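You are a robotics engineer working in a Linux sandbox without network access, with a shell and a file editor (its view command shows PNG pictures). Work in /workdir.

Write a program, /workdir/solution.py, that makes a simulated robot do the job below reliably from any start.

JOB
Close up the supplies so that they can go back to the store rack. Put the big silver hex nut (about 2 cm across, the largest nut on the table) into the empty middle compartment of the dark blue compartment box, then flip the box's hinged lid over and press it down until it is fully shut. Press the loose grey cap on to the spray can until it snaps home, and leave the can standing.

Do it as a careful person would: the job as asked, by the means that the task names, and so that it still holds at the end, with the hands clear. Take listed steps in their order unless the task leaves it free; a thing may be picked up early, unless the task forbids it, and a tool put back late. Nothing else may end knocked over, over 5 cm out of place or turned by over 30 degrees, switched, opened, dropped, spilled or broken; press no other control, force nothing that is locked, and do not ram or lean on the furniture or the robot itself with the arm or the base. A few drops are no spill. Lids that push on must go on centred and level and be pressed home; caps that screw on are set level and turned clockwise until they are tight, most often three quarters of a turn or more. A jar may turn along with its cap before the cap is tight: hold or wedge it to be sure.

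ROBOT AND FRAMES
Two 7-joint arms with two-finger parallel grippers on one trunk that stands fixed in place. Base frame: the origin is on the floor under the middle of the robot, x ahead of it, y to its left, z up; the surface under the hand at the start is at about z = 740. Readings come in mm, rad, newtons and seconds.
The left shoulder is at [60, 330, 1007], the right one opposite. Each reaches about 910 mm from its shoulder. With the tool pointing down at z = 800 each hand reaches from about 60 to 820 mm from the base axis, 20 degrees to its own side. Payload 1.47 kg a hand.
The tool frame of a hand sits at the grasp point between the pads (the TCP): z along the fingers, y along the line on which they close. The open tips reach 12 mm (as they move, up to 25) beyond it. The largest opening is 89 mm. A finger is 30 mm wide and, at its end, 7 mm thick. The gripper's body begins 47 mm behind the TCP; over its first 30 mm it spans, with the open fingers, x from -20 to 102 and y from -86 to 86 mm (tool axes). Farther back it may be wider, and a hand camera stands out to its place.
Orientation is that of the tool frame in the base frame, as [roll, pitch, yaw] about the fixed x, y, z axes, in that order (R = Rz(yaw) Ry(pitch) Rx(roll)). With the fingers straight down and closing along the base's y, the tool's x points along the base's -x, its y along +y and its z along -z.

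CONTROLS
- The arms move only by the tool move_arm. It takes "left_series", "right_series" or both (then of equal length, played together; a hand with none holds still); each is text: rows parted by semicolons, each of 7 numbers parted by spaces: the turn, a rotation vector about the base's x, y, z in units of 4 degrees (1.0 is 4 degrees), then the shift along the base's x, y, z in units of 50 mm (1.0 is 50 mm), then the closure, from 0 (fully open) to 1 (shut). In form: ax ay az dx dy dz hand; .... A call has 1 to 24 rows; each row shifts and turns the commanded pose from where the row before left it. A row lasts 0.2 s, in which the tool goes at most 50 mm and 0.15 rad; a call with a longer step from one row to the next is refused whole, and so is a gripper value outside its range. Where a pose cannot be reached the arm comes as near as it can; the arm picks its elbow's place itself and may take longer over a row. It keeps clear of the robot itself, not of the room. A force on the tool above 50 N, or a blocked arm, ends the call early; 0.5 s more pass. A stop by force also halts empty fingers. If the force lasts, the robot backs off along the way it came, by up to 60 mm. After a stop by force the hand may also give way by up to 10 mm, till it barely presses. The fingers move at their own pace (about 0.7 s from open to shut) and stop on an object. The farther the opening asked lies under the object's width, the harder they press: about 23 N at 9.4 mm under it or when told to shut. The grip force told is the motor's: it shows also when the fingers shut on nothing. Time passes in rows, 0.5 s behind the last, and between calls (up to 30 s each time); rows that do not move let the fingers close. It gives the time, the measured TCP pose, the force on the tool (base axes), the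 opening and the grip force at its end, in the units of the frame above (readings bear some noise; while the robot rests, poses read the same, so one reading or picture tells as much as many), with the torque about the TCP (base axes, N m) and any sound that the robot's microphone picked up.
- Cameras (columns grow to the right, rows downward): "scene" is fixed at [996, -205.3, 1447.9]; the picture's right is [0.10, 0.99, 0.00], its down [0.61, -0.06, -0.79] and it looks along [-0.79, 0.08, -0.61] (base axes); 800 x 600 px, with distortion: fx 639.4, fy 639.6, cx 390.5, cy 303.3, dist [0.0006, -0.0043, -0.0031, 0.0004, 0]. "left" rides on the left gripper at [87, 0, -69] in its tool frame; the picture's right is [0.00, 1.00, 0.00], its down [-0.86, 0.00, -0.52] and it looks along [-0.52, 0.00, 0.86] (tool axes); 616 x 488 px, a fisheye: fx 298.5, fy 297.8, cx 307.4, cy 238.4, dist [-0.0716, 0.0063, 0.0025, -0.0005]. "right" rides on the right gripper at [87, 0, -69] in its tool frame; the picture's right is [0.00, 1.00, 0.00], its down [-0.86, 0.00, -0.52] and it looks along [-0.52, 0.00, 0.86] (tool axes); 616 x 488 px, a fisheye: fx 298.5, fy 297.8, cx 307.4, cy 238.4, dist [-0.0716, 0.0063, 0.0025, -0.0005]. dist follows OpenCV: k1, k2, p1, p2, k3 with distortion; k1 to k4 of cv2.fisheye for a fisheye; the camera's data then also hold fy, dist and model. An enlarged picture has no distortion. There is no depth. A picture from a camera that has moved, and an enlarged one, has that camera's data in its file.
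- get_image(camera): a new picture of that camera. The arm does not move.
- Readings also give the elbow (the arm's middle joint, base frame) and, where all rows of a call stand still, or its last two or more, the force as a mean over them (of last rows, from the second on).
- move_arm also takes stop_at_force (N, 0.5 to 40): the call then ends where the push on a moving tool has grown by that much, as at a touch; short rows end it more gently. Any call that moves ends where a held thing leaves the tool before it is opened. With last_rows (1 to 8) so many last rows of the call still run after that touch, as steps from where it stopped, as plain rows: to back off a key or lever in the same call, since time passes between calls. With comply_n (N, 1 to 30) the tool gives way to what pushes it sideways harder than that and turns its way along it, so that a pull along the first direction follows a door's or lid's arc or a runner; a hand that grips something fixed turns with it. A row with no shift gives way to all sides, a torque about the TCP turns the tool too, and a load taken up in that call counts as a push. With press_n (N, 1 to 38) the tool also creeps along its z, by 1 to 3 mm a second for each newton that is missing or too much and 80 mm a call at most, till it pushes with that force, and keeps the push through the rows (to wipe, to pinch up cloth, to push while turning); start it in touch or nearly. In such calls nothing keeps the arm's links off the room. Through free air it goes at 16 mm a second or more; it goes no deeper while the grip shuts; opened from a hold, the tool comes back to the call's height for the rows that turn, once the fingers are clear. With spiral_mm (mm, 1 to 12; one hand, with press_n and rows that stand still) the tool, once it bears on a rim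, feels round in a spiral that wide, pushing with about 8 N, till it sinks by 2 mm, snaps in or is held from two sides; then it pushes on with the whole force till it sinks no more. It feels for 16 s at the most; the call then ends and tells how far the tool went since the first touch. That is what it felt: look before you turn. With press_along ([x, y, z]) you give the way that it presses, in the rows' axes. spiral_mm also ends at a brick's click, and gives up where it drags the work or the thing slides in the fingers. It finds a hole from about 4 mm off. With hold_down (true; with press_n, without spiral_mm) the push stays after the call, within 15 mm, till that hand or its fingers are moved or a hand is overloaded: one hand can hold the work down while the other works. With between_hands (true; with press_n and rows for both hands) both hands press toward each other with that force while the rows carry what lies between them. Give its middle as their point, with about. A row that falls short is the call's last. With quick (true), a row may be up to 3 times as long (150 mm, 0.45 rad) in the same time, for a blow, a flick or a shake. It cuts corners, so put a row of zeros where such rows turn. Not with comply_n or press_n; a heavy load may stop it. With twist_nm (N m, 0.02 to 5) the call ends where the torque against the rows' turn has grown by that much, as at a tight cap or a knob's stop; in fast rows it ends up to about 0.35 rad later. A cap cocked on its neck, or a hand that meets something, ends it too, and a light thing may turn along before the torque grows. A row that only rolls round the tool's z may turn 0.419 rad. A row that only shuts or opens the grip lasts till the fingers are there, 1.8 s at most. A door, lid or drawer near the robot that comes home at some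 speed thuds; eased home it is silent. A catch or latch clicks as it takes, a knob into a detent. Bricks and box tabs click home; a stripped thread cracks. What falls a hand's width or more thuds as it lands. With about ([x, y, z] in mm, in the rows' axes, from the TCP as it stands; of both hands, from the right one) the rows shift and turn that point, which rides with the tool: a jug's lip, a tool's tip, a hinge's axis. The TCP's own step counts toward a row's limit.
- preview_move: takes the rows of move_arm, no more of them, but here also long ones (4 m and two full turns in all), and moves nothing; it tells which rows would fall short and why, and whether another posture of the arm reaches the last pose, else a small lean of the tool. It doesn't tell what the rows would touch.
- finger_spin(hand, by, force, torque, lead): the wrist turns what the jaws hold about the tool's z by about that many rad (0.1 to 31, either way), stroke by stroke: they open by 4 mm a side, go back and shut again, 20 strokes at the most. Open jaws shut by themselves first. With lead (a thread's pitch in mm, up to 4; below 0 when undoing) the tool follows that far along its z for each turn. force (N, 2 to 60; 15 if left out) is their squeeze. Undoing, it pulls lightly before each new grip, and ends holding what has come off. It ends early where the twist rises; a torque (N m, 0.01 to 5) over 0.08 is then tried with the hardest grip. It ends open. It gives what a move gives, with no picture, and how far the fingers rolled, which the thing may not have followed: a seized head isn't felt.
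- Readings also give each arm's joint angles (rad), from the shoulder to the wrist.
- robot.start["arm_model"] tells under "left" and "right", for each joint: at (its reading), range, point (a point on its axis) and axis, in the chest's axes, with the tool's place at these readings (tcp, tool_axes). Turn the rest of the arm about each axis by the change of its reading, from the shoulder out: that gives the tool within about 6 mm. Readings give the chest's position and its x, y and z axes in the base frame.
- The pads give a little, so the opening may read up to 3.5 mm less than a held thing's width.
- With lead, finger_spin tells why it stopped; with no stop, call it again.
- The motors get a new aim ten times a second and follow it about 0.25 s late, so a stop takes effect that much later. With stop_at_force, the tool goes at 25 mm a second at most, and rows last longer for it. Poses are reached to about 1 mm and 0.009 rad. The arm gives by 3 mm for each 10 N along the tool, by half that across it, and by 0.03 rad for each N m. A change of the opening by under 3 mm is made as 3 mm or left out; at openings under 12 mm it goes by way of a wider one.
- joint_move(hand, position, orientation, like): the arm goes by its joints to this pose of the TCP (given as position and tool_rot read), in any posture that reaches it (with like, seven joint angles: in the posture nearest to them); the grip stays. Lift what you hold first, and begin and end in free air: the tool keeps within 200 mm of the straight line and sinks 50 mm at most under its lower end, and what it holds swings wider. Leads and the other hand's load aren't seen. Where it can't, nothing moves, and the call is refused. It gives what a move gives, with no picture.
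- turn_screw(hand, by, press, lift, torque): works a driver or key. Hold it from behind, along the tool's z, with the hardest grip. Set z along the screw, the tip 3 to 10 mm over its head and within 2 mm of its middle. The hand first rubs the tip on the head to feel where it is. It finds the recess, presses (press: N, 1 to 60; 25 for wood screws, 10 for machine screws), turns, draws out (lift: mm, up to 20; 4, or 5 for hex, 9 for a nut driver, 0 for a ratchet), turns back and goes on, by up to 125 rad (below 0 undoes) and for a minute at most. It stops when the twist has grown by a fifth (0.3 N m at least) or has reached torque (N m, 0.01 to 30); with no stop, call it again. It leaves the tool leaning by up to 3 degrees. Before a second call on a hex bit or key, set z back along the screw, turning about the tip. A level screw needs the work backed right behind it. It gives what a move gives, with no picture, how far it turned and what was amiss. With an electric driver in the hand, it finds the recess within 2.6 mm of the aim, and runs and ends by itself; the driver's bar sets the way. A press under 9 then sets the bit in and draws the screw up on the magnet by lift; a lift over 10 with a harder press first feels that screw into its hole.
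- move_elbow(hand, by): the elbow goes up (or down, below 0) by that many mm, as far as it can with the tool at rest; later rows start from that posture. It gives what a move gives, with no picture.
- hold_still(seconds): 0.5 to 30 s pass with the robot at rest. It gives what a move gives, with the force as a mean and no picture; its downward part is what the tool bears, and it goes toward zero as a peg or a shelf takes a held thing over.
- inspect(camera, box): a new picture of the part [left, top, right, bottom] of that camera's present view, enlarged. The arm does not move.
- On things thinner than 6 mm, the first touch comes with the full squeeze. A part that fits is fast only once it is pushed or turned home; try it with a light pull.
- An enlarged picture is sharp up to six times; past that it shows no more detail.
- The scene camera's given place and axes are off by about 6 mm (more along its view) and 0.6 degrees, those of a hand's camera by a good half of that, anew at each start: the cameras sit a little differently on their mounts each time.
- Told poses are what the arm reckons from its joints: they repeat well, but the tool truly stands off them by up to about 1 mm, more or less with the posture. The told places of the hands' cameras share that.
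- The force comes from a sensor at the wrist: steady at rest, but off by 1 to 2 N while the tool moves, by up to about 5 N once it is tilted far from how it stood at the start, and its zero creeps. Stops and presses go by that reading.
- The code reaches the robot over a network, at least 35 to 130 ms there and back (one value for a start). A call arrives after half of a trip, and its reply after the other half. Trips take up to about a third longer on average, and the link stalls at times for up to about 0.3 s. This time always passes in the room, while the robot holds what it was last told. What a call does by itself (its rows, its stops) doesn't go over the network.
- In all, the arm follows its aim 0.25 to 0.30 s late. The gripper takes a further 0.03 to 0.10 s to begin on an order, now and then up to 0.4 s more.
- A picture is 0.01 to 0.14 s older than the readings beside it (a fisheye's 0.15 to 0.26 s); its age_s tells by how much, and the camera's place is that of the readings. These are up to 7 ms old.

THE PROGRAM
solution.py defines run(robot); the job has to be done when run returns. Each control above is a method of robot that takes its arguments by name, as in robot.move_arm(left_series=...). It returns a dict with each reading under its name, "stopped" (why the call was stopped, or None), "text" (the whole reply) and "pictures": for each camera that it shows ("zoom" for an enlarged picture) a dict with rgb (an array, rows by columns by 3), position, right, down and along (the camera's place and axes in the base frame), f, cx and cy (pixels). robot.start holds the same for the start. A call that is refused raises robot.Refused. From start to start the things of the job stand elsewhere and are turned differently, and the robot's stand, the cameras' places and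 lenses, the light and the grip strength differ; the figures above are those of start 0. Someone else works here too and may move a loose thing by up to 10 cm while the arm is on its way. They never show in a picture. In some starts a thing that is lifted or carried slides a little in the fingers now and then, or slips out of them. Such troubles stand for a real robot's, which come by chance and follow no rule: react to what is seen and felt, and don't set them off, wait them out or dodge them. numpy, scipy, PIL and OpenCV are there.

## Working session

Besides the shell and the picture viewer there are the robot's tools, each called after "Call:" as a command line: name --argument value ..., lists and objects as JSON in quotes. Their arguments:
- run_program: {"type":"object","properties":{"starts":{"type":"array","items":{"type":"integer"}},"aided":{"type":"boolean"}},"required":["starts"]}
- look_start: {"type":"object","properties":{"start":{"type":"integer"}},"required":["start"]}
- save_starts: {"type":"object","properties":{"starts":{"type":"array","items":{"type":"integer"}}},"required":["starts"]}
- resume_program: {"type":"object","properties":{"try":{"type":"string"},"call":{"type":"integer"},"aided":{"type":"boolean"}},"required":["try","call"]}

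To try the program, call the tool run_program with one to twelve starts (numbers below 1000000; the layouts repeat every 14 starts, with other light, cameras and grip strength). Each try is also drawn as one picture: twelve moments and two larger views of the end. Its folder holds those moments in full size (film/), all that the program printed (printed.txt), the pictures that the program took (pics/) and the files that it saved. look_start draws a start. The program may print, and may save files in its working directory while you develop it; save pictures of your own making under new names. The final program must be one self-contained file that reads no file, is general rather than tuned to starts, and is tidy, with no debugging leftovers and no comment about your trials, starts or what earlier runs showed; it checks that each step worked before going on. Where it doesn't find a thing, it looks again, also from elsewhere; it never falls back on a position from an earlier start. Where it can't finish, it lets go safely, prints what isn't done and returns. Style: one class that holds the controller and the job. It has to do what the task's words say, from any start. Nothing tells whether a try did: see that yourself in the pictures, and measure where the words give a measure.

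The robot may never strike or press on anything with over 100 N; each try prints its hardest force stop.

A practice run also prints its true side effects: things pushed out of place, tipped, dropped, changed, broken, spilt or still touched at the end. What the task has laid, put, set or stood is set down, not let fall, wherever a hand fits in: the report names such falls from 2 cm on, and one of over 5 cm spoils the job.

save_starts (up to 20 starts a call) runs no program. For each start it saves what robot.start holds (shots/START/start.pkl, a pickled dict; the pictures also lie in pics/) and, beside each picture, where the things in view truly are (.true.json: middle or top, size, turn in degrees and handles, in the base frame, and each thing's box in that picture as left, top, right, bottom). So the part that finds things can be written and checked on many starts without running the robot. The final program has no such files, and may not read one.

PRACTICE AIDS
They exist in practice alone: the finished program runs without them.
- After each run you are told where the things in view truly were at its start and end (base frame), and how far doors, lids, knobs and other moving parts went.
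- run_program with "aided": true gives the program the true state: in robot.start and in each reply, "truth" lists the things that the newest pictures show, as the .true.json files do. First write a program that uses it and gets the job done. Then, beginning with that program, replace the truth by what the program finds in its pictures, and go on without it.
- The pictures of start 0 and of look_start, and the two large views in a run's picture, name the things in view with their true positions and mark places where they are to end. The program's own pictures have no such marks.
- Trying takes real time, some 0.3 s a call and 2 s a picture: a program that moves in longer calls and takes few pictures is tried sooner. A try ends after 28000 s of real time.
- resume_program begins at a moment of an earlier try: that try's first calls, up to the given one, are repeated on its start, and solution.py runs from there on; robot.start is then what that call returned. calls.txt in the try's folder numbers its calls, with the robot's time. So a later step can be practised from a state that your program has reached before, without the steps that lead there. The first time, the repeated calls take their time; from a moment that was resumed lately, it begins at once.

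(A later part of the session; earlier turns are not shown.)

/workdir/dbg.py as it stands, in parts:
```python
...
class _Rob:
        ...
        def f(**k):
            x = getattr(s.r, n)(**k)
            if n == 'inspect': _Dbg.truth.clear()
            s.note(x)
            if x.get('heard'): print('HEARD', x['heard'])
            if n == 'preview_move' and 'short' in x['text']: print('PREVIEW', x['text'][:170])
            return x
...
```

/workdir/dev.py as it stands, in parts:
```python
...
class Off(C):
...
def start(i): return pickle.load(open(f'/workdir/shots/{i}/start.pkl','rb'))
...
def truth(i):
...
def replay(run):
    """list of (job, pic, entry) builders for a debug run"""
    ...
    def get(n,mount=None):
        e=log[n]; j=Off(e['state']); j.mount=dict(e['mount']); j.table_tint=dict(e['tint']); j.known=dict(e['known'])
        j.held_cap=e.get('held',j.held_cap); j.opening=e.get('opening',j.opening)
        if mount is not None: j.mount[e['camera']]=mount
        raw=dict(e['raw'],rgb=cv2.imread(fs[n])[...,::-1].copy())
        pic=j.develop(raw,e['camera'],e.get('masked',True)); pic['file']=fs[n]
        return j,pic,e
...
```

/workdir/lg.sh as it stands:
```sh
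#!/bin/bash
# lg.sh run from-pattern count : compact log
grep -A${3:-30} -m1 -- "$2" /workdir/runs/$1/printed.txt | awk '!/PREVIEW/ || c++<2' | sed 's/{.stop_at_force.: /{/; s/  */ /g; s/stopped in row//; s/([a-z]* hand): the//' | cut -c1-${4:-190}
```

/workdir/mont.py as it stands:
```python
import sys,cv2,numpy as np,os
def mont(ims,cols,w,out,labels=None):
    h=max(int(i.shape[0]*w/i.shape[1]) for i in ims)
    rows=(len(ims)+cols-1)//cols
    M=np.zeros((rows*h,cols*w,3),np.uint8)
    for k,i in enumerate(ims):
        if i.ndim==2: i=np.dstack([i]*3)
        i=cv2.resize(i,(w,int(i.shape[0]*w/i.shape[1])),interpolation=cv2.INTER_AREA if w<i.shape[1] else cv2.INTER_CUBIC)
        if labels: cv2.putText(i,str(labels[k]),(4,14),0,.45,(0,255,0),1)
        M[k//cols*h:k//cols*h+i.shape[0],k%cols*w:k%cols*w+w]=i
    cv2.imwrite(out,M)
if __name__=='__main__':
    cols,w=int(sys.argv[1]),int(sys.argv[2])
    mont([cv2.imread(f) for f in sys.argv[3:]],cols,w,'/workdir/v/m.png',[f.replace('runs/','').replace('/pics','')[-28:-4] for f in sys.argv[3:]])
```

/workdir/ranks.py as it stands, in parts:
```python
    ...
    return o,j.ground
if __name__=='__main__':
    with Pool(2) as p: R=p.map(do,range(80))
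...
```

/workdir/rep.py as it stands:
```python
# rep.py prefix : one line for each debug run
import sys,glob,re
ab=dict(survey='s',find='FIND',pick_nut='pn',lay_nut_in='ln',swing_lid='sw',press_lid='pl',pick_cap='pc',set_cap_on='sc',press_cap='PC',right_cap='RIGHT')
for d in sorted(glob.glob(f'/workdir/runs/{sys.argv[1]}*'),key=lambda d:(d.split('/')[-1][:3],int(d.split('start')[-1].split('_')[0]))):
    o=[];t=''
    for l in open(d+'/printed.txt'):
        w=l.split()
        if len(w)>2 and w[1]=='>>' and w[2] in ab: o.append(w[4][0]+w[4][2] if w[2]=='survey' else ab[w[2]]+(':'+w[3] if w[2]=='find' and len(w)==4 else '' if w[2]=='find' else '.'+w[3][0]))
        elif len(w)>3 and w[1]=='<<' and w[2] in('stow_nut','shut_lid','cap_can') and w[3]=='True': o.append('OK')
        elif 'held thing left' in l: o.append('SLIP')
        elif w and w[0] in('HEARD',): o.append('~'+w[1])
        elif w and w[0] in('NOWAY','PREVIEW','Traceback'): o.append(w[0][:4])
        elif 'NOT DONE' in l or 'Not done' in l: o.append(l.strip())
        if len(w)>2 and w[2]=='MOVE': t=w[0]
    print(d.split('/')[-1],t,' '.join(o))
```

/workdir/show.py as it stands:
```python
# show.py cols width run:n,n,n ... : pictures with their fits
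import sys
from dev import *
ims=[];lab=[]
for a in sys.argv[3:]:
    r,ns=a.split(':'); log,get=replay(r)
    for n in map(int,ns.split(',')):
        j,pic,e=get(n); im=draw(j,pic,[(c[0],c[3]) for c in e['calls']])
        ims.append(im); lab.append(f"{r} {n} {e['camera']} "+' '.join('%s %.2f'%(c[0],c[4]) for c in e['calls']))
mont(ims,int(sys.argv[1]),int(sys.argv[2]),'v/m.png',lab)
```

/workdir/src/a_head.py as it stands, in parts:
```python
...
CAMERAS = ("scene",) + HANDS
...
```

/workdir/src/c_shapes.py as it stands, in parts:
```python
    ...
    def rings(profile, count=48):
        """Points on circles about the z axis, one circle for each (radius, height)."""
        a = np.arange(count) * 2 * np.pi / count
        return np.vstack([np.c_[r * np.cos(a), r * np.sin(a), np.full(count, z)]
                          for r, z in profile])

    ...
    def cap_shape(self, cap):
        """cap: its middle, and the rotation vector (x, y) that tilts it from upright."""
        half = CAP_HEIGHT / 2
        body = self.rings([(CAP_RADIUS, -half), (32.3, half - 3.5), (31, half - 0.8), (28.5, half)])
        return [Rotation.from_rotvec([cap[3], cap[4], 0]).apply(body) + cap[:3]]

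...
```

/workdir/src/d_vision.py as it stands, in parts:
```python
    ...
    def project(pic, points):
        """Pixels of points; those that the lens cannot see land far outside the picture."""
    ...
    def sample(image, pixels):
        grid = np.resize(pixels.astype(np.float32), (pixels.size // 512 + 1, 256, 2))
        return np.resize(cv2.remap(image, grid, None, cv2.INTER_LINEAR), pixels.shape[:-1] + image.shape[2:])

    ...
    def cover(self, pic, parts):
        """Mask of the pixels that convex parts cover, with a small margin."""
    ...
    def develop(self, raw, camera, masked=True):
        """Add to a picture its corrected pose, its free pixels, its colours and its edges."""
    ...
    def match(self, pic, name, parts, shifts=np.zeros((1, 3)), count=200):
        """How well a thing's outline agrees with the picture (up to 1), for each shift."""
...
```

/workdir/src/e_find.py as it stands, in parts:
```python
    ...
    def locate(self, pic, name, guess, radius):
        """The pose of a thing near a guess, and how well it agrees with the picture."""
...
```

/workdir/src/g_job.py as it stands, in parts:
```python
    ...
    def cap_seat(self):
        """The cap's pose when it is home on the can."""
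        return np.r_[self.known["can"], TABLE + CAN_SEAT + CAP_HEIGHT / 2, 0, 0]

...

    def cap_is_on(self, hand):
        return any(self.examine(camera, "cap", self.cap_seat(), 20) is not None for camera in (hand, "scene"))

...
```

Call:
run_program --starts '[6,11,15,16,17,18,19,20,21,27]' --aided true

```text
start 6: the program ran to its end; ended at 201 s after 147 calls; force stops 0; side effects: none; picture: runs/014_start6/film.png
truly, at the start (base frame, mm): nut middle [328.0, 115.0, 744.0], turned -151.0 degrees; parts organiser top [450.0, -273.0, 743.0], turned -89.0 degrees; organiser lid middle [400.0, -274.0, 818.0], turned to 91.8 degrees (shut 0.0, open 92.0); spray can middle [500.0, 35.0, 829.0], turned 167.0 degrees; terminal block middle [417.0, -322.0, 750.0], turned -98.0 degrees; terminal block middle [435.0, -333.0, 750.0], turned -101.0 degrees; terminal block middle [451.0, -316.0, 750.0], turned -110.0 degrees; terminal block middle [442.0, -237.0, 748.0], turned -90.0 degrees; parts organiser middle [450.0, -273.0, 753.0], turned -89.0 degrees; terminal block middle [423.0, -214.0, 748.0], turned -118.0 degrees; terminal block middle [465.0, -327.0, 750.0], turned -96.0 degrees; terminal block middle [451.0, -216.0, 750.0], turned -79.0 degrees; terminal block middle [467.0, -228.0, 750.0], turned -91.0 degrees; terminal block middle [482.0, -316.0, 750.0], turned -79.0 degrees; terminal block middle [484.0, -212.0, 750.0], turned -64.0 degrees; lid middle [480.0, 230.0, 766.0], turned -90.0 degrees
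truly, at the end (base frame, mm): parts organiser top [451.0, -273.0, 743.0], turned -89.0 degrees; organiser lid middle [452.0, -273.0, 768.0], turned to -0.0 degrees (shut 0.0, open 92.0); spray can middle [500.0, 35.0, 829.0], turned 167.0 degrees; parts organiser middle [451.0, -273.0, 753.0], turned -89.0 degrees; rotary tool switch middle [605.0, 502.0, 786.0], slid to 0.0 (shut 0.0, open 8.0)
truly, parts that move: organiser lid turns from 0 (shut) to 92 (open) degrees: 91.8 at the start, -0 to 91.8 on the way, -0 at the end; rotary tool switch slides from 0 (shut) to 8 (open) mm: 0 at the start, 0 to 0 on the way, 0 at the end; sanding drum turns from 0 (shut) to 360 (open) degrees: 0 at the start, 0 to 0 on the way, 0 at the end; glue gun switch slides from 0 (shut) to 8 (open) mm: 0 at the start, 0 to 0 on the way, 0 at the end; glue gun trigger slides from 0 (shut) to 8 (open) mm: -0 at the start, -0 to -0 on the way, -0 at the end; tape lock slides from 0 (shut) to 6 (open) mm: 0 at the start, 0 to 0 on the way, 0 at the end

start 11: the program ran to its end; ended at 190 s after 134 calls; force stops 0; side effects: none; picture: runs/014_start11/film.png
truly, at the start (base frame, mm): nut middle [317.0, 106.0, 744.0], turned -140.0 degrees; parts organiser top [390.0, -457.0, 743.0], turned 56.0 degrees; organiser lid middle [431.0, -486.0, 818.0], turned to 91.8 degrees (shut 0.0, open 92.0); spray can middle [430.0, 122.0, 829.0], turned -177.0 degrees; lid middle [480.0, 230.0, 766.0], turned -90.0 degrees; terminal block middle [445.0, -437.0, 750.0], turned 47.0 degrees; terminal block middle [438.0, -417.0, 750.0], turned 43.0 degrees; terminal block middle [414.0, -422.0, 750.0], turned 34.0 degrees; terminal block middle [409.0, -404.0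, 750.0], turned 49.0 degrees; terminal block middle [389.0, -403.0, 750.0], turned 66.0 degrees; parts organiser middle [390.0, -457.0, 753.0], turned 56.0 degrees; terminal block middle [376.0, -491.0, 748.0], turned 54.0 degrees; terminal block middle [349.0, -484.0, 750.0], turned 53.0 degrees; terminal block middle [356.0, -503.0, 750.0], turned 65.0 degrees; terminal block middle [377.0, -521.0, 748.0], turned 26.0 degrees; terminal block middle [326.0, -487.0, 750.0], turned 80.0 degrees
truly, at the end (base frame, mm): parts organiser top [392.0, -458.0, 743.0], turned 55.0 degrees; organiser lid middle [391.0, -457.0, 768.0], turned to -0.0 degrees (shut 0.0, open 92.0); spray can middle [431.0, 123.0, 829.0], turned -177.0 degrees; parts organiser middle [392.0, -458.0, 753.0], turned 55.0 degrees; lid middle [431.0, 123.0, 914.0], turned -106.0 degrees; rotary tool switch middle [605.0, 502.0, 786.0], slid to 0.0 (shut 0.0, open 8.0)
truly, parts that move: organiser lid turns from 0 (shut) to 92 (open) degrees: 91.8 at the start, -0 to 91.8 on the way, -0 at the end; rotary tool switch slides from 0 (shut) to 8 (open) mm: 0 at the start, 0 to 0 on the way, 0 at the end; sanding drum turns from 0 (shut) to 360 (open) degrees: 0 at the start, 0 to 0 on the way, 0 at the end; glue gun trigger slides from 0 (shut) to 8 (open) mm: -0 at the start, -0 to -0 on the way, -0 at the end

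start 15: the program ran to its end; ended at 157 s after 125 calls; force stops 0; side effects: none; picture: runs/014_start15/film.png
truly, at the start (base frame, mm): nut middle [491.0, -86.0, 744.0], turned -124.0 degrees; parts organiser top [307.0, -351.0, 743.0], turned -60.0 degrees; organiser lid middle [264.0, -376.0, 818.0], turned to 90.8 degrees (shut 0.0, open 92.0); spray can middle [313.0, 182.0, 829.0], turned -50.0 degrees; terminal block middle [319.0, -300.0, 748.0], turned -81.0 degrees; terminal block middle [305.0, -285.0, 750.0], turned -25.0 degrees; terminal block middle [356.0, -371.0, 750.0], turned -42.0 degrees; terminal block middle [276.0, -297.0, 750.0], turned -47.0 degrees; parts organiser middle [307.0, -351.0, 753.0], turned -60.0 degrees; terminal block middle [271.0, -323.0, 750.0], turned -57.0 degrees; terminal block middle [327.0, -390.0, 750.0], turned -79.0 degrees; terminal block middle [358.0, -393.0, 748.0], turned -64.0 degrees; terminal block middle [249.0, -315.0, 750.0], turned -76.0 degrees; terminal block middle [326.0, -412.0, 750.0], turned -70.0 degrees; terminal block middle [300.0, -404.0, 750.0], turned -56.0 degrees; plastic offcut middle [538.0, -329.0, 746.0], turned 151.0 degrees
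truly, at the end (base frame, mm): parts organiser top [308.0, -351.0, 743.0], turned -60.0 degrees; organiser lid middle [309.0, -351.0, 768.0], turned to -0.0 degrees (shut 0.0, open 92.0); spray can middle [313.0, 181.0, 829.0], turned -50.0 degrees; lid middle [313.0, 181.0, 913.0], turned -119.0 degrees; parts organiser middle [308.0, -351.0, 753.0], turned -60.0 degrees; rotary tool switch middle [555.0, 552.0, 786.0], slid to 0.0 (shut 0.0, open 8.0); sanding drum middle [562.0, 453.0, 761.0], turned to 0.0 degrees (shut 0.0, open 360.0); wire offcut middle [537.0, -469.0, 741.0], turned -8.0 degrees; rotary tool middle [555.0, 548.0, 761.0], turned -86.0 degrees; marker pen middle [550.0, 345.0, 749.0], turned -20.0 degrees; plastic offcut middle [538.0, -329.0, 746.0], turned 151.0 degrees; wire offcut middle [562.0, -500.0, 741.0], turned -32.0 degrees; sensor mount plate middle [575.0, -410.0, 746.0], turned -96.0 degrees
truly, parts that move: organiser lid turns from 0 (shut) to 92 (open) degrees: 90.8 at the start, -0 to 90.8 on the way, -0 at the end; glue gun switch slides from 0 (shut) to 8 (open) mm: 0 at the start, 0 to 0 on the way, 0 at the end; glue gun trigger slides from 0 (shut) to 8 (open) mm: -0 at the start, -0 to -0 on the way, -0 at the end; sanding drum turns from 0 (shut) to 360 (open) degrees: 0 at the start, 0 to 0 on the way, 0 at the end; rotary tool switch slides from 0 (shut) to 8 (open) mm: 0 at the start, 0 to 0 on the way, 0 at the end; tape lock slides from 0 (shut) to 6 (open) mm: 0 at the start, 0 to 0 on the way, 0 at the end

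start 16: the program ran to its end; ended at 174 s after 128 calls; force stops 0; side effects: none; picture: runs/014_start16/film.png
truly, at the start (base frame, mm): nut middle [494.0, -217.0, 744.0], turned -3.0 degrees; parts organiser top [335.0, -331.0, 743.0], turned 131.0 degrees; organiser lid middle [373.0, -298.0, 818.0], turned to 91.2 degrees (shut 0.0, open 92.0); spray can middle [306.0, 152.0, 829.0], turned -120.0 degrees; terminal block middle [376.0, -377.0, 750.0], turned 146.0 degrees; terminal block middle [349.0, -399.0, 750.0], turned 159.0 degrees; terminal block middle [357.0, -370.0, 748.0], turned 124.0 degrees; terminal block middle [376.0, -353.0, 750.0], turned 134.0 degrees; terminal block middle [395.0, -341.0, 751.0], turned -137.0 degrees; wire offcut middle [537.0, -469.0, 741.0], turned -8.0 degrees; parts organiser middle [335.0, -331.0, 753.0], turned 131.0 degrees; wire offcut middle [562.0, -500.0, 741.0], turned -32.0 degrees; sensor mount plate middle [575.0, -410.0, 746.0], turned -96.0 degrees; plastic offcut middle [538.0, -329.0, 746.0], turned 151.0 degrees; terminal block middle [283.0, -321.0, 750.0], turned 141.0 degrees; terminal block middle [305.0, -295.0, 750.0], turned 110.0 degrees
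truly, at the end (base frame, mm): parts organiser top [336.0, -331.0, 743.0], turned 131.0 degrees; organiser lid middle [336.0, -332.0, 768.0], turned to -0.0 degrees (shut 0.0, open 92.0); spray can middle [306.0, 152.0, 829.0], turned -120.0 degrees; lid middle [306.0, 152.0, 913.0], turned -120.0 degrees; parts organiser middle [336.0, -331.0, 753.0], turned 131.0 degrees; rotary tool switch middle [555.0, 552.0, 786.0], slid to 0.0 (shut 0.0, open 8.0); sanding drum middle [562.0, 453.0, 761.0], turned to 0.0 degrees (shut 0.0, open 360.0); wire offcut middle [537.0, -469.0, 741.0], turned -8.0 degrees; rotary tool middle [555.0, 548.0, 761.0], turned -86.0 degrees; plastic offcut middle [538.0, -329.0, 746.0], turned 151.0 degrees; marker pen middle [550.0, 345.0, 749.0], turned -20.0 degrees; wire offcut middle [562.0, -500.0, 741.0], turned -32.0 degrees; sensor mount plate middle [575.0, -410.0, 746.0], turned -96.0 degrees
truly, parts that move: organiser lid turns from 0 (shut) to 92 (open) degrees: 91.2 at the start, -0 to 91.2 on the way, -0 at the end; rotary tool switch slides from 0 (shut) to 8 (open) mm: 0 at the start, 0 to 0 on the way, 0 at the end; sanding drum turns from 0 (shut) to 360 (open) degrees: 0 at the start, 0 to 0 on the way, 0 at the end; glue gun switch slides from 0 (shut) to 8 (open) mm: 0 at the start, 0 to 0 on the way, 0 at the end; glue gun trigger slides from 0 (shut) to 8 (open) mm: -0 at the start, -0 to -0 on the way, -0 at the end; tape lock slides from 0 (shut) to 6 (open) mm: 0 at the start, 0 to 0 on the way, 0 at the end

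start 17: the program ran to its end; ended at 181 s after 147 calls; force stops 0; side effects: none; picture: runs/014_start17/film.png
truly, at the start (base frame, mm): nut middle [484.0, 161.0, 744.0], turned 17.0 degrees; parts organiser top [438.0, -467.0, 743.0], turned -130.0 degrees; organiser lid middle [399.0, -435.0, 818.0], turned to 91.8 degrees (shut 0.0, open 92.0); spray can middle [501.0, -30.0, 829.0], turned -65.0 degrees; terminal block middle [411.0, -500.0, 750.0], turned -151.0 degrees; terminal block middle [387.0, -502.0, 750.0], turned -143.0 degrees; terminal block middle [413.0, -518.0, 750.0], turned -137.0 degrees; terminal block middle [381.0, -482.0, 750.0], turned -139.0 degrees; terminal block middle [434.0, -521.0, 750.0], turned -120.0 degrees; parts organiser middle [438.0, -467.0, 753.0], turned -130.0 degrees; terminal block middle [455.0, -435.0, 748.0], turned -131.0 degrees; terminal block middle [481.0, -444.0, 750.0], turned -132.0 degrees; terminal block middle [476.0, -425.0, 750.0], turned -120.0 degrees; terminal block middle [457.0, -405.0, 748.0], turned -159.0 degrees; terminal block middle [504.0, -443.0, 750.0], turned -105.0 degrees; sensor mount plate middle [575.0, -460.0, 746.0], turned -96.0 degrees
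truly, at the end (base frame, mm): nut middle [487.0, 162.0, 744.0], turned 17.0 degrees; parts organiser top [438.0, -467.0, 743.0], turned -130.0 degrees; organiser lid middle [399.0, -435.0, 818.0], turned to 91.8 degrees (shut 0.0, open 92.0); spray can middle [501.0, -30.0, 829.0], turned -65.0 degrees; terminal block middle [387.0, -502.0, 750.0], turned -143.0 degrees; terminal block middle [411.0, -500.0, 750.0], turned -151.0 degrees; terminal block middle [413.0, -518.0, 750.0], turned -137.0 degrees; parts organiser middle [438.0, -467.0, 753.0], turned -130.0 degrees; terminal block middle [434.0, -521.0, 750.0], turned -120.0 degrees; terminal block middle [455.0, -435.0, 748.0], turned -131.0 degrees; terminal block middle [457.0, -405.0, 748.0], turned -159.0 degrees; terminal block middle [476.0, -425.0, 750.0], turned -120.0 degrees; terminal block middle [481.0, -444.0, 750.0], turned -132.0 degrees; terminal block middle [504.0, -443.0, 750.0], turned -105.0 degrees; rotary tool middle [555.0, 498.0, 761.0], turned -86.0 degrees; sanding drum middle [562.0, 403.0, 761.0], turned to 0.0 degrees (shut 0.0, open 360.0)
truly, parts that move: organiser lid turns from 0 (shut) to 92 (open) degrees: 91.8 at the start, 91.8 to 91.8 on the way, 91.8 at the end; rotary tool switch slides from 0 (shut) to 8 (open) mm: 0 at the start, 0 to 0 on the way, 0 at the end; sanding drum turns from 0 (shut) to 360 (open) degrees: 0 at the start, 0 to 0 on the way, 0 at the end; tape lock slides from 0 (shut) to 6 (open) mm: 0 at the start, 0 to 0 on the way, 0 at the end; glue gun switch slides from 0 (shut) to 8 (open) mm: 0 at the start, 0 to 0 on the way, 0 at the end; glue gun trigger slides from 0 (shut) to 8 (open) mm: -0 at the start, -0 to -0 on the way, -0 at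 the end

start 18: the program ran to its end; ended at 165 s after 118 calls; force stops 0; side effects: none; picture: runs/014_start18/film.png
truly, at the start (base frame, mm): nut middle [486.0, -93.0, 744.0], turned 117.0 degrees; parts organiser top [392.0, -127.0, 743.0], turned 93.0 degrees; organiser lid middle [442.0, -124.0, 818.0], turned to 91.8 degrees (shut 0.0, open 92.0); spray can middle [291.0, 325.0, 829.0], turned 44.0 degrees; terminal block middle [358.0, -86.0, 750.0], turned 103.0 degrees; terminal block middle [389.0, -84.0, 750.0], turned 72.0 degrees; terminal block middle [376.0, -173.0, 750.0], turned 91.0 degrees; parts organiser middle [392.0, -127.0, 753.0], turned 93.0 degrees; terminal block middle [375.0, -73.0, 750.0], turned 86.0 degrees; terminal block middle [401.0, -163.0, 748.0], turned 92.0 degrees; terminal block middle [393.0, -184.0, 750.0], turned 103.0 degrees; terminal block middle [360.0, -190.0, 750.0], turned 118.0 degrees; terminal block middle [405.0, -66.0, 750.0], turned 81.0 degrees; terminal block middle [423.0, -77.0, 750.0], turned 84.0 degrees; terminal block middle [421.0, -186.0, 748.0], turned 64.0 degrees; lid middle [430.0, 280.0, 766.0], turned -90.0 degrees
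truly, at the end (base frame, mm): parts organiser top [393.0, -126.0, 743.0], turned 93.0 degrees; organiser lid middle [392.0, -127.0, 768.0], turned to -0.0 degrees (shut 0.0, open 92.0); spray can middle [291.0, 325.0, 829.0], turned 44.0 degrees; lid middle [291.0, 325.0, 913.0], turned -90.0 degrees; rotary tool switch middle [555.0, 552.0, 786.0], slid to 0.0 (shut 0.0, open 8.0); sanding drum middle [562.0, 453.0, 761.0], turned to 0.0 degrees (shut 0.0, open 360.0); rotary tool middle [555.0, 548.0, 761.0], turned -86.0 degrees; plastic offcut middle [538.0, -329.0, 746.0], turned 151.0 degrees; marker pen middle [550.0, 345.0, 749.0], turned -20.0 degrees; sensor mount plate middle [575.0, -410.0, 746.0], turned -96.0 degrees
truly, parts that move: organiser lid turns from 0 (shut) to 92 (open) degrees: 91.8 at the start, -0 to 92 on the way, -0 at the end; glue gun switch slides from 0 (shut) to 8 (open) mm: 0 at the start, 0 to 0 on the way, 0 at the end; glue gun trigger slides from 0 (shut) to 8 (open) mm: -0 at the start, -0 to -0 on the way, -0 at the end; sanding drum turns from 0 (shut) to 360 (open) degrees: 0 at the start, 0 to 0 on the way, 0 at the end; rotary tool switch slides from 0 (shut) to 8 (open) mm: 0 at the start, 0 to 0 on the way, 0 at the end; tape lock slides from 0 (shut) to 6 (open) mm: 0 at the start, 0 to 0 on the way, 0 at the end

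start 19: the program ran to its end; ended at 189 s after 141 calls; force stops 0; side effects: none; picture: runs/014_start19/film.png
truly, at the start (base frame, mm): nut middle [370.0, -179.0, 744.0], turned 124.0 degrees; parts organiser top [430.0, -91.0, 743.0], turned -164.0 degrees; organiser lid middle [416.0, -42.0, 818.0], turned to 91.8 degrees (shut 0.0, open 92.0); spray can middle [555.0, 115.0, 829.0], turned 126.0 degrees; lid middle [480.0, 230.0, 766.0], turned -90.0 degrees; terminal block middle [397.0, -133.0, 750.0], turned -154.0 degrees; terminal block middle [381.0, -119.0, 750.0], turned -171.0 degrees; terminal block middle [389.0, -103.0, 750.0], turned 174.0 degrees; terminal block middle [368.0, -91.0, 750.0], turned -177.0 degrees; terminal block middle [375.0, -71.0, 750.0], turned -173.0 degrees; parts organiser middle [430.0, -91.0, 753.0], turned -164.0 degrees; terminal block middle [478.0, -97.0, 750.0], turned -167.0 degrees; terminal block middle [463.0, -74.0, 748.0], turned -165.0 degrees; terminal block middle [498.0, -109.0, 750.0], turned -140.0 degrees; terminal block middle [485.0, -78.0, 750.0], turned -155.0 degrees; terminal block middle [481.0, -50.0, 748.0], turned 166.0 degrees
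truly, at the end (base frame, mm): parts organiser top [431.0, -90.0, 743.0], turned -164.0 degrees; organiser lid middle [431.0, -91.0, 768.0], turned to -0.0 degrees (shut 0.0, open 92.0); spray can middle [555.0, 115.0, 829.0], turned 126.0 degrees; rotary tool switch middle [605.0, 502.0, 786.0], slid to 0.0 (shut 0.0, open 8.0)
truly, parts that move: organiser lid turns from 0 (shut) to 92 (open) degrees: 91.8 at the start, -0 to 91.9 on the way, -0 at the end; glue gun trigger slides from 0 (shut) to 8 (open) mm: -0 at the start, -0 to -0 on the way, -0 at the end; glue gun switch slides from 0 (shut) to 8 (open) mm: 0 at the start, 0 to 0 on the way, 0 at the end; rotary tool switch slides from 0 (shut) to 8 (open) mm: 0 at the start, 0 to 0 on the way, 0 at the end; tape lock slides from 0 (shut) to 6 (open) mm: 0 at the start, 0 to 0 on the way, 0 at the end; tape hook slides from 0 (shut) to 58 (open) mm: -0 at the start, -0 to -0 on the way, -0 at the end; sanding drum turns from 0 (shut) to 360 (open) degrees: 0 at the start, 0 to 0 on the way, 0 at the end

start 20: the program ran to its end; ended at 179 s after 128 calls; force stops 0; side effects: none; picture: runs/014_start20/film.png
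truly, at the start (base frame, mm): nut middle [328.0, 115.0, 744.0], turned -151.0 degrees; parts organiser top [450.0, -273.0, 743.0], turned -89.0 degrees; organiser lid middle [400.0, -274.0, 818.0], turned to 91.8 degrees (shut 0.0, open 92.0); spray can middle [500.0, 35.0, 829.0], turned 167.0 degrees; terminal block middle [417.0, -322.0, 750.0], turned -98.0 degrees; terminal block middle [423.0, -214.0, 748.0], turned -118.0 degrees; terminal block middle [442.0, -237.0, 748.0], turned -90.0 degrees; parts organiser middle [450.0, -273.0, 753.0], turned -89.0 degrees; terminal block middle [451.0, -216.0, 750.0], turned -79.0 degrees; terminal block middle [451.0, -316.0, 750.0], turned -110.0 degrees; terminal block middle [435.0, -333.0, 750.0], turned -101.0 degrees; terminal block middle [467.0, -228.0, 750.0], turned -91.0 degrees; terminal block middle [465.0, -327.0, 750.0], turned -96.0 degrees; terminal block middle [482.0, -316.0, 750.0], turned -79.0 degrees; terminal block middle [484.0, -212.0, 750.0], turned -64.0 degrees; lid middle [480.0, 230.0, 766.0], turned -90.0 degrees
truly, at the end (base frame, mm): parts organiser top [451.0, -273.0, 743.0], turned -89.0 degrees; organiser lid middle [452.0, -273.0, 768.0], turned to -0.0 degrees (shut 0.0, open 92.0); spray can middle [500.0, 35.0, 829.0], turned 167.0 degrees; parts organiser middle [451.0, -273.0, 753.0], turned -89.0 degrees; rotary tool switch middle [605.0, 502.0, 786.0], slid to 0.0 (shut 0.0, open 8.0)
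truly, parts that move: organiser lid turns from 0 (shut) to 92 (open) degrees: 91.8 at the start, -0 to 91.9 on the way, -0 at the end; rotary tool switch slides from 0 (shut) to 8 (open) mm: 0 at the start, 0 to 0 on the way, 0 at the end; sanding drum turns from 0 (shut) to 360 (open) degrees: 0 at the start, 0 to 0 on the way, 0 at the end; glue gun switch slides from 0 (shut) to 8 (open) mm: 0 at the start, 0 to 0 on the way, 0 at the end; glue gun trigger slides from 0 (shut) to 8 (open) mm: -0 at the start, -0 to -0 on the way, -0 at the end; tape lock slides from 0 (shut) to 6 (open) mm: 0 at the start, 0 to 0 on the way, 0 at the end

start 21: the program ran to its end; ended at 260 s after 195 calls; force stops 0; side effects: none; picture: runs/014_start21/film.png
truly, at the start (base frame, mm): nut middle [256.0, -60.0, 744.0], turned -57.0 degrees; parts organiser top [346.0, -70.0, 743.0], turned 124.0 degrees; organiser lid middle [388.0, -42.0, 818.0], turned to 91.8 degrees (shut 0.0, open 92.0); spray can middle [396.0, 80.0, 829.0], turned 173.0 degrees; lid middle [380.0, 230.0, 766.0], turned -90.0 degrees; terminal block middle [350.0, -140.0, 750.0], turned 148.0 degrees; terminal block middle [356.0, -118.0, 750.0], turned 121.0 degrees; terminal block middle [376.0, -118.0, 750.0], turned 133.0 degrees; terminal block middle [372.0, -96.0, 748.0], turned 123.0 degrees; terminal block middle [401.0, -106.0, 748.0], turned 94.0 degrees; parts organiser middle [346.0, -70.0, 753.0], turned 124.0 degrees; terminal block middle [296.0, -51.0, 750.0], turned 134.0 degrees; terminal block middle [322.0, -35.0, 750.0], turned 103.0 degrees; terminal block middle [304.0, -32.0, 750.0], turned 117.0 degrees; terminal block middle [348.0, -11.0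, 750.0], turned 115.0 degrees; terminal block middle [327.0, -11.0, 750.0], turned 111.0 degrees
truly, at the end (base frame, mm): parts organiser top [348.0, -68.0, 743.0], turned 124.0 degrees; organiser lid middle [348.0, -69.0, 768.0], turned to -0.0 degrees (shut 0.0, open 92.0); spray can middle [396.0, 80.0, 829.0], turned 173.0 degrees; rotary tool switch middle [505.0, 502.0, 786.0], slid to 0.0 (shut 0.0, open 8.0); sanding drum middle [512.0, 403.0, 761.0], turned to 0.0 degrees (shut 0.0, open 360.0); rotary tool middle [505.0, 498.0, 761.0], turned -86.0 degrees; plastic offcut middle [488.0, -379.0, 746.0], turned 151.0 degrees; wire offcut middle [487.0, -519.0, 741.0], turned -8.0 degrees; lid middle [396.0, 80.0, 913.0], turned -105.0 degrees; sensor mount plate middle [525.0, -460.0, 746.0], turned -96.0 degrees; marker pen middle [500.0, 295.0, 749.0], turned -20.0 degrees; wire offcut middle [512.0, -550.0, 741.0], turned -32.0 degrees; plastic offcut middle [545.0, 336.0, 746.0], turned 84.0 degrees
truly, parts that move: organiser lid turns from 0 (shut) to 92 (open) degrees: 91.8 at the start, -0 to 91.8 on the way, -0 at the end; glue gun switch slides from 0 (shut) to 8 (open) mm: 0 at the start, 0 to 0 on the way, 0 at the end; sanding drum turns from 0 (shut) to 360 (open) degrees: 0 at the start, 0 to 0 on the way, 0 at the end; rotary tool switch slides from 0 (shut) to 8 (open) mm: 0 at the start, 0 to 0 on the way, 0 at the end; tape hook slides from 0 (shut) to 58 (open) mm: -0 at the start, -0 to -0 on the way, -0 at the end; tape lock slides from 0 (shut) to 6 (open) mm: 0 at the start, 0 to 0 on the way, 0 at the end

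start 27: the program ran to its end; ended at 385 s after 330 calls; force stops 0; side effects: none; picture: runs/014_start27/film.png
truly, at the start (base frame, mm): nut middle [330.0, -6.0, 744.0], turned -2.0 degrees; parts organiser top [354.0, -341.0, 743.0], turned 171.0 degrees; organiser lid middle [362.0, -291.0, 818.0], turned to 91.8 degrees (shut 0.0, open 92.0); spray can middle [230.0, 148.0, 829.0], turned -169.0 degrees; terminal block middle [408.0, -386.0, 750.0], turned -165.0 degrees; terminal block middle [410.0, -352.0, 750.0], turned -180.0 degrees; terminal block middle [395.0, -367.0, 750.0], turned 168.0 degrees; terminal block middle [417.0, -325.0, 748.0], turned 141.0 degrees; plastic offcut middle [488.0, -379.0, 746.0], turned 151.0 degrees; terminal block middle [391.0, -340.0, 748.0], turned 170.0 degrees; parts organiser middle [354.0, -341.0, 753.0], turned 171.0 degrees; glue gun switch middle [552.0, -235.0, 773.0], slid to 0.0 (shut 0.0, open 8.0); sensor mount plate middle [525.0, -460.0, 746.0], turned -96.0 degrees; terminal block middle [312.0, -334.0, 750.0], turned 149.0 degrees; terminal block middle [306.0, -365.0, 750.0], turned -179.0 degrees; terminal block middle [298.0, -346.0, 750.0], turned 164.0 degrees
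truly, at the end (base frame, mm): parts organiser top [354.0, -341.0, 743.0], turned 171.0 degrees; organiser lid middle [354.0, -342.0, 768.0], turned to -0.0 degrees (shut 0.0, open 92.0); spray can middle [230.0, 148.0, 829.0], turned -169.0 degrees; lid middle [230.0, 148.0, 914.0], turned -120.0 degrees; parts organiser middle [354.0, -341.0, 753.0], turned 171.0 degrees; rotary tool switch middle [505.0, 502.0, 786.0], slid to 0.0 (shut 0.0, open 8.0); sanding drum middle [512.0, 403.0, 761.0], turned to 0.0 degrees (shut 0.0, open 360.0); rotary tool middle [505.0, 498.0, 761.0], turned -86.0 degrees; plastic offcut middle [488.0, -379.0, 746.0], turned 151.0 degrees; sensor mount plate middle [525.0, -460.0, 746.0], turned -96.0 degrees; marker pen middle [500.0, 295.0, 749.0], turned -20.0 degrees; plastic offcut middle [545.0, 336.0, 746.0], turned 84.0 degrees
truly, parts that move: organiser lid turns from 0 (shut) to 92 (open) degrees: 91.8 at the start, -0 to 91.8 on the way, -0 at the end; glue gun switch slides from 0 (shut) to 8 (open) mm: 0 at the start, 0 to 0 on the way, 0 at the end; sanding drum turns from 0 (shut) to 360 (open) degrees: 0 at the start, 0 to 0 on the way, 0 at the end; rotary tool switch slides from 0 (shut) to 8 (open) mm: 0 at the start, 0 to 0 on the way, 0 at the end; glue gun trigger slides from 0 (shut) to 8 (open) mm: -0 at the start, -0 to -0 on the way, -0 at the end; tape hook slides from 0 (shut) to 58 (open) mm: -0 at the start, -0 to -0 on the way, -0 at the end; tape lock slides from 0 (shut) to 6 (open) mm: 0 at the start, 0 to 0 on the way, 0 at the end
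```

```bash
cd /workdir && sed -i "s/    print(d.split('\/')\[-1\],t,' '.join(o))/    print(d.split('\/')[-1],t,re.sub(r'(PREV ?){3,}',lambda m:'PREVx%d '%(len(m.group())\/\/5),' '.join(o)))/" rep.py && python3 rep.py 014; ./lg.sh 014_start17 ">> lay_nut_in" 14 230; grep PREV runs/014_start17/printed.txt | cut -c1-200 | sort | uniq -c | sort -rn | head -3
```

```text
014_start6 200.8 FIND bx nt pn.r ln.r bx nt OK bx sw.r bx pl.r bx OK cn cp pc.l sc.l ~thud SLIP cn cp pc.l sc.l PC.l ~snap OK
014_start11 190.3 FIND bx nt pn.r ln.r bx nt OK bx sw.r bx pl.r ~thud bx OK cn cp pc.l sc.l ~snap PC.l OK
014_start15 156.8 FIND bx nt pn.r ln.r bx nt OK bx sw.r bx pl.r ~thud bx OK cn cp pc.l sc.l PC.l ~snap OK
014_start16 173.5 FIND bx nt pn.r ln.r bx nt OK bx sw.r bx pl.r bx OK cn cp pc.l sc.l PC.l ~snap OK
014_start17 180.5 FIND bx nt pn.r ln.r NOWA ~thud SLIP bx PREVx24 NOWA bx nt pn.r ln.r NOWA Not done: putting the nut into the box, shutting the lid (there is no way for the hand). cn cp pc.l sc.l ~snap PC.l OK
014_start18 164.8 FIND bx nt pn.r ln.r bx nt OK bx sw.r bx pl.r ~thud bx OK cn cp pc.l sc.l PC.l ~snap OK
014_start19 189.1 FIND bx nt pn.r ln.r bx cn nt OK bx cn sw.r bx cn pl.r ~thud bx OK cn cp pc.l sc.l PC.l ~snap OK
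014_start20 178.8 FIND bx nt pn.r ln.r bx nt OK bx sw.r bx pl.r ~thud bx OK cn cp pc.l sc.l PC.l ~snap OK
014_start21 260.4 FIND bx nt pn.r nt FIND:nut bx nt pn.l ln.l NOWA bx nt pn.r ln.r bx nt OK bx sw.r bx pl.r bx OK cn cp pc.l sc.l PC.l ~snap OK
014_start27 385.3 FIND bx nt pn.r ln.r bx nt OK bx sw.r bx pl.r ~thud bx OK cn cp pc.l sc.l cp FIND:cap cp FIND:cap cp FIND:cap Not done: pressing the cap on to the can (did not find the cap).
 48.9 >> lay_nut_in right
NOWAY right
 52.1 r MOVE [483.73 163.32 985. -0.75 0. 0. ] err [ 0.27 -0.02 -0.1 0. ] F [0.3, -0.1, 0.0] gap 16.5 28.3 
HEARD thud
 56.3 r MOVE [483.73 163.32 791.2 -0.75 0. 0. ] err [ 0.77 0.28 104.1 0. ] {5} F [0.0, 0.1, 0.3] gap 0.0 23.0 STOP  19  held thing left the tool; the commanded pose is now the measured one
 64.9 r MOVE [484.5 163.6 746.2 -0.75 0. -0. ] err [ 0.5 -0.7 26.9 0. ] {3} F [-0.2, 0.1, 0.0] gap 0.0 22.4 STOP  13  force on the tool changed by as much as was asked; the commanded pose now 
 65.9 r MOVE [485. 162.9 773.1 -0.75 0. -0. ] err [-0.3 0.8 0.8 0. ] F [0.5, -0.6, 1.4] gap 12.0 0.0 
 71.2 r MOVE [ 300. -440. 1100. -2.04 0. 0. ] err [-1.3 -1. 0.7 0. ] F [0.4, -0.1, -0.2] gap 12.0 0.0 
 72.0 r MOVE [ 300. -440. 1100. -2.04 0. 0. ] err [ 0.7 0.9 -0.6 0. ] F [-0.1, -0.1, -0.3] gap 12.0 0.1 
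 72.0 >> stow_nut left
 72.0 >> survey left box
PREVIEW left hand would fall short: row 4, 5 (row 4: the arm is stretched; short by 92.0 mm and 0.052 rad; no clear posture reaches the last pose from here; it does with the tool
PREVIEW left hand would fall short: row 4, 5 (row 4: the arm is stretched; short by 107.0 mm and 0.0 rad; no clear posture reaches the last pose from here)
      1 PREVIEW left hand would fall short: row 4, 5, 6 (row 4: the arm is stretched; short by 158.0 mm and 0.384 rad; no clear posture reaches the last pose from here)
      1 PREVIEW left hand would fall short: row 4, 5, 6 (row 4: the arm is stretched; short by 147.0 mm and 0.454 rad; no clear posture reaches the last pose from here)
      1 PREVIEW left hand would fall short: row 4, 5, 6 (row 4: the arm is stretched; short by 145.0 mm and 0.297 rad; no clear posture reaches the last pose from here)
```

```bash
cd /workdir && grep "LOC.* box" runs/014_start17/printed.txt | sed 's/  */ /g'| cut -c1-140; grep "LOC.* box" runs/014_start21/printed.txt | sed 's/  */ /g'| cut -c1-140 | head -4; ./lg.sh 014_start27 ">> cap_can" 34 200
```

```text
 12.4 LOC 11 right box r 40 [ 439.29 -468.61 4.02 1.61] score 0.89 sz -0.010 TRUE None
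 25.7 LOC 15 right box r 30 [ 439.52 -466.99 4.02 0.01] score 0.86 sz -0.004 TRUE (438.0, -467.0, 753.0, -2.27, 0)
 78.6 LOC 21 right box r 30 [ 439.7 -466.74 4.01 -0. ] score 0.86 sz -0.013 TRUE (438.0, -467.0, 753.0, -2.27, 0)
 12.7 LOC 11 left box r 40 [346.06 -69.54 2.16 1.61] score 0.86 sz -0.015 TRUE (346.0, -70.0, 753.0, 2.16, 0)
 25.0 LOC 15 right box r 30 [345.99 -68.03 2.16 0.01] score 0.85 sz -0.014 TRUE (346.0, -70.0, 753.0, 2.16, 0)
 62.0 LOC 26 left box r 30 [346.06 -69.89 2.16 0.02] score 0.84 sz -0.018 TRUE (346.0, -70.0, 753.0, 2.16, 0)
106.4 LOC 31 right box r 30 [350.21 -68.59 2.16 1.59] score 0.87 sz -0.002 TRUE (346.0, -70.0, 753.0, 2.16, 0)
120.2 >> cap_can left
120.2 >> survey left can
122.9 l MOVE [ 286.97 182.26 1005. -2.62 0. 0. ] err [-0.07 0.04 0. -0. ] F [0.2, -0.1, -0.4] gap 88.8 0.0 
124.0 LOC 28 left can r 30 [230.55 148.31] score 0.85 sz -0.001 TRUE (230.0, 148.0, 829.0, -2.95, 0)
124.0 << survey [230.55 148.31]
124.0 >> survey left cap
126.4 l MOVE [ 413.85 287.54 1005. -2.09 0. 0. ] err [0.85 1.06 0.3 0. ] F [0.0, -0.2, -0.5] gap 88.8 0.0 
127.5 l MOVE [ 413.85 287.54 1005. -2.09 0. 0. ] err [-1.05 -0.44 0.5 0. ] F [-0.2, 0.0, -0.2] gap 88.8 0.0 
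128.6 LOC 29 left cap r 30 [380.55 230.27 765.5 0. 0. ] score 0.83 sz -0.007 TRUE (380.0, 230.0, 766.0, -1.57, 0)
128.6 << survey [380.55 230.27 765.5 0. 0. ]
128.6 >> pick_cap left
CHOSE [380.55 230.27 781.5 -2.27 0. 0. ] cost 0.0 clear 41.3
130.4 l MOVE [380.55 230.27 985. -2.27 0. 0. ] err [-1.75 -0.97 -0.6 -0. ] F [-0.3, -0.2, -0.3] gap 88.8 0.0 
131.3 l MOVE [380.55 230.27 985. -2.27 0. 0. ] err [ 0.85 0.93 0.7 -0. ] F [-0.3, -0.2, -0.1] gap 88.8 0.1 
138.6 l MOVE [380.55 230.27 836.5 -2.27 0. 0. ] err [ 0.95 0.43 -1.6 -0. ] {5} F [-0.2, -0.2, -0.1] gap 88.8 0.1 
139.5 l MOVE [380.55 230.27 836.5 -2.27 0. 0. ] err [-0.25 0.63 0.9 -0. ] {5} F [-0.2, -0.2, -0.3] gap 88.8 0.0 
140.6 LOC 31 left cap r 12 [380.6 230.5 765.5 0. 0. ] score 0.68 sz -0.002 TRUE (380.0, 230.0, 766.0, -1.57, 0)
143.9 l MOVE [380.6 230.5 781.5 -2.27 0. 0. ] err [-0.3 -0. 0.9 -0. ] {5} F [-0.1, -0.3, 0.0] gap 88.8 0.0 
145.7 l MOVE [380.6 230.5 781.5 -2.27 0. 0. ] err [-0.3 0.1 0.9 -0. ] F [-0.2, -0.3, 0.0] gap 65.5 22.9 
145.7 << pick_cap True
145.7 >> set_cap_on left
CHOSE [230.55 148.31 928.5 -2.79 0. 0. ] cost 0.0 clear 100.0
149.7 l MOVE [ 230.55 148.31 1005.5 -2.79 0. 0. ] err [-0.35 0.39 0.3 -0. ] F [-0.4, 0.0, -0.1] gap 65.5 22.6 
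INHAND [ 0.11 0. 15.96] tilt 0.004 (array([ 0.51, 0.58, 15.9 ]), 0)
152.7 l MOVE [230.71 148.37 972.46 -2.79 -0. 0. ] err [ 0.29 0.53 0.74 -0. ] F [-0.3, -0.2, -0.3] gap 65.5 22.9 
INHAND [ 0.37 0. 16.22] tilt 0.003 (array([ 0.8 , 0.37, 16.3 ]), 1)
153.8 LOC 34 left can r 12 [231.01 148.38] score 0.74 sz 0.001 TRUE (230.0, 148.0, 829.0, -2.95, 0)
158.4 l MOVE [230.71 148.37 914.72 -2.79 -0. 0. ] err [ 0.29 0.03 15.98 -0. ] {3} F [-0.2, -0.3, 0.7] gap 65.5 22.9 STOP  14  force on the tool changed by as much as was asked; the commanded pose now 
160.2 l MOVE [231. 148.4 930.7 -2.79 -0. 0. ] err [ 0.2 -0.3 -0.2 -0. ] {'press_n': 4} F [-0.8, 0.4, 4.1] gap 65.5 22.8 
161.7 l MOVE [231. 148.4 930.7 -2.79 -0. 0. ] err [ 0.1 -0.1 -0.1 0. ] F [-0.1, -0.1, -0.2] gap 88.8 0.0 
163.2 l MOVE [ 231. 148.4 1000.7 -2.79 -0. 0. ] err [-0.3 0.4 -2.1 0. ] F [0.0, -0.3, -0.4] gap 88.8 0.2 
164.1 l MOVE [ 231. 148.4 1000.7 -2.79 -0. 0. ] err [-0.2 0.4 -0.2 0. ] F [0.1, -0.3, -0.2] gap 88.8 0.1 
164.1 << set_cap_on True
165.2 LOC 35 left cap r 20 [231.35 148.57 912.5 0. 0. ] score 0.05 sz 0.003 TRUE (230.0, 148.0, 914.0, -2.09, 0)
165.2 LOC 36 scene cap r 20 [244.64 141.79 912.5 0. 0. ] score 0.38 sz -0.019 TRUE (230.0, 148.0, 914.0, -2.09, 0)
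```

```bash
cd /workdir && python3 show.py 4 330 014_start17:15,21 014_start21:15,26 014_start27:31,35,36,29
```

```text
(no output)
```

View /workdir/v/m.png

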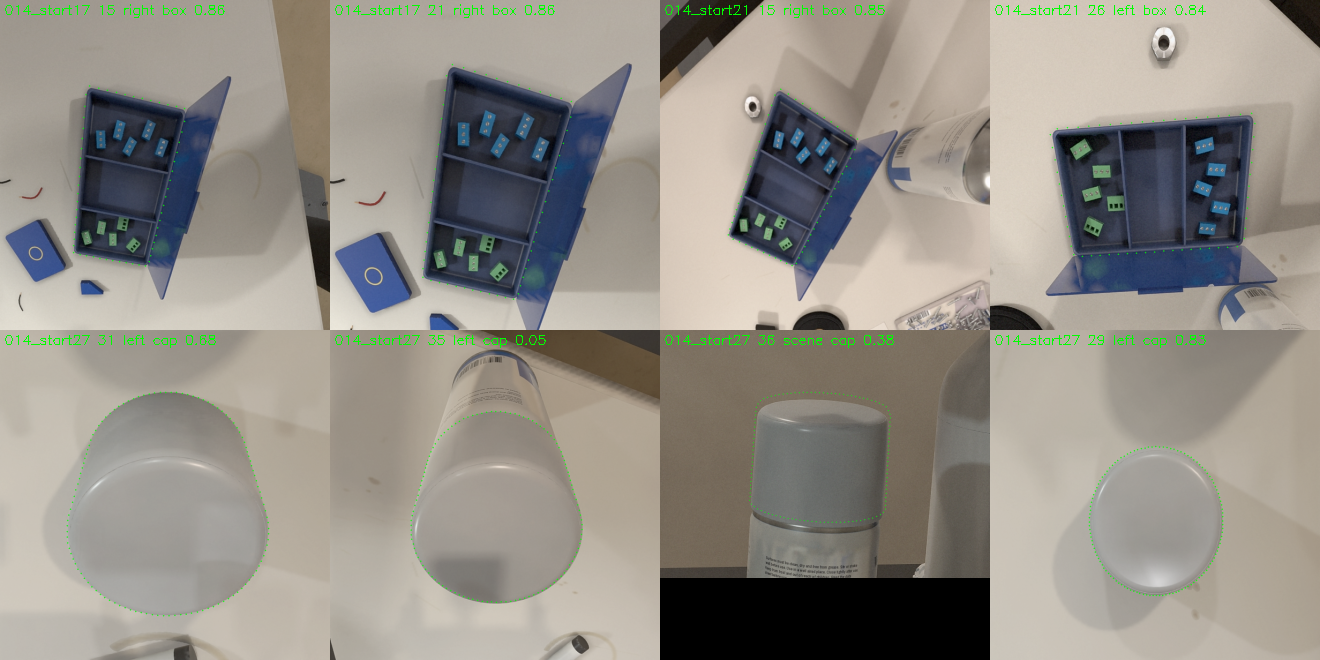

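```bash
cd /workdir && cat > st3.py <<'E'
from dev import *
from multiprocessing import Pool
def do(r):
    out=[]; log,get=replay(r); T=truth(int(r.split('start')[1]))
    for n,e in enumerate(log):
        for name,guess,radius,pose,score in e['calls']:
            if name=='cap' and min(np.linalg.norm(pose[:2]-T[k][:2]) for k in('cap','can'))<25 and (score>.5 or 'cap_is_on' in e['by']):
                j,pic,_=get(n); parts=j.cap_shape(pose); m=cv2.erode(j.cover(pic,parts).astype('uint8'),np.ones((21,21)))>0
                out.append(('on' if pose[2]>800 else 'table',r,n,e['camera'],np.percentile(pic['cool'][m],[15,85]),np.percentile(pic['light'][m],15)-pic['level'],score,j.match(pic,'x',parts)[0]))
            if name=='can' and score>.6 and ('survey' in e['by'] or e['camera']=='scene'):
                j,pic,_=get(n); pic['cool'][:]=.2; j.known['can']=pose
                out.append(('bare',r,n,e['camera'],[0,0],0,j.locate(pic,'cap',j.cap_seat(),20)[1],0))
    return out
if __name__=='__main__':
    runs=[d.split('/')[-1] for d in sorted(glob.glob('runs/01[134]_*'))]
    with Pool(2) as p: R=sum(p.map(do,runs),[])
    for k in('table','on','bare'):
        X=[r for r in R if r[0]==k]; f=lambda v:np.percentile(v,[0,5,50,95,100]).round(2)
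        print(k,len(X),'cool lo',f([r[4][0] for r in X]),'hi',f([r[4][1] for r in X]),'light',f([r[5] for r in X]),'score',f([r[6] for r in X]),'nogate',f([r[7] for r in X]))
    print([(r[1],r[2],r[3],round(r[6],2)) for r in R if r[0]=='bare' and r[6]>.5][:12])
E
OMP_NUM_THREADS=1 python3 st3.py
```

```text
table 97 cool lo [0.03 0.05 0.08 0.1  0.11] hi [0.09 0.09 0.11 0.13 0.13] light [-0.76 -0.54 -0.24 -0.1   0.29] score [0.56 0.72 0.92 0.97 0.97] nogate [0.53 0.6  0.81 0.93 0.96]
on 46 cool lo [-0.05 -0.    0.06  0.1   0.12] hi [0.01 0.07 0.1  0.13 0.14] light [-0.68 -0.29 -0.18 -0.07  0.07] score [0.05 0.43 0.75 0.89 0.95] nogate [0.01 0.3  0.8  0.89 0.94]
bare 51 cool lo [0. 0. 0. 0. 0.] hi [0. 0. 0. 0. 0.] light [0. 0. 0. 0. 0.] score [0.1  0.13 0.23 0.54 0.58] nogate [0. 0. 0. 0. 0.]
[('013_start11', 83, 'right', np.float64(0.58)), ('013_start13', 29, 'scene', np.float64(0.54)), ('013_start3', 12, 'scene', np.float64(0.51)), ('013_start3', 29, 'scene', np.float64(0.55)), ('013_start5', 17, 'scene', np.float64(0.52)), ('013_start6', 47, 'scene', np.float64(0.54))]
```

```bash
cd /workdir && grep "LOC.* cap" runs/014_start27/printed.txt | sed 's/  */ /g'| awk '{for(i=1;i<=NF;i++) if($i=="score" && $(i+1)>0.42) print}' | cut -c1-90 | tail -n +5; cat > st4.py <<'E'
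from dev import *
from multiprocessing import Pool
def do(i):
    st=start(i); j=Off(st); o=[]
    for c in CAMERAS:
        pic=j.develop(st['pictures'][c],c); cool=pic['cool'].copy(); pic['cool'][:]=.2
        pose,s=j.locate(pic,'cap',truth(i)['cap'],22)
        if s>.6:
            q=j.project(pic,j.rings([(20,25),(10,25)])+pose[:3]); o.append((np.median(j.sample(cool,q)),np.median(j.sample(pic['light'],q))-pic['level']))
    return o
if __name__=='__main__':
    with Pool(2) as p: R=np.array(sum(p.map(do,range(80)),[]))
    print(len(R),np.percentile(R,[0,2,10,50,90,98,100],axis=0).T.round(2))
E
OMP_NUM_THREADS=1 python3 st4.py
```

```text
210 [[-0.08  0.06  0.08  0.1   0.11  0.12  0.12]
 [-0.02  0.09  0.19  0.39  0.54  0.6   0.7 ]]
```

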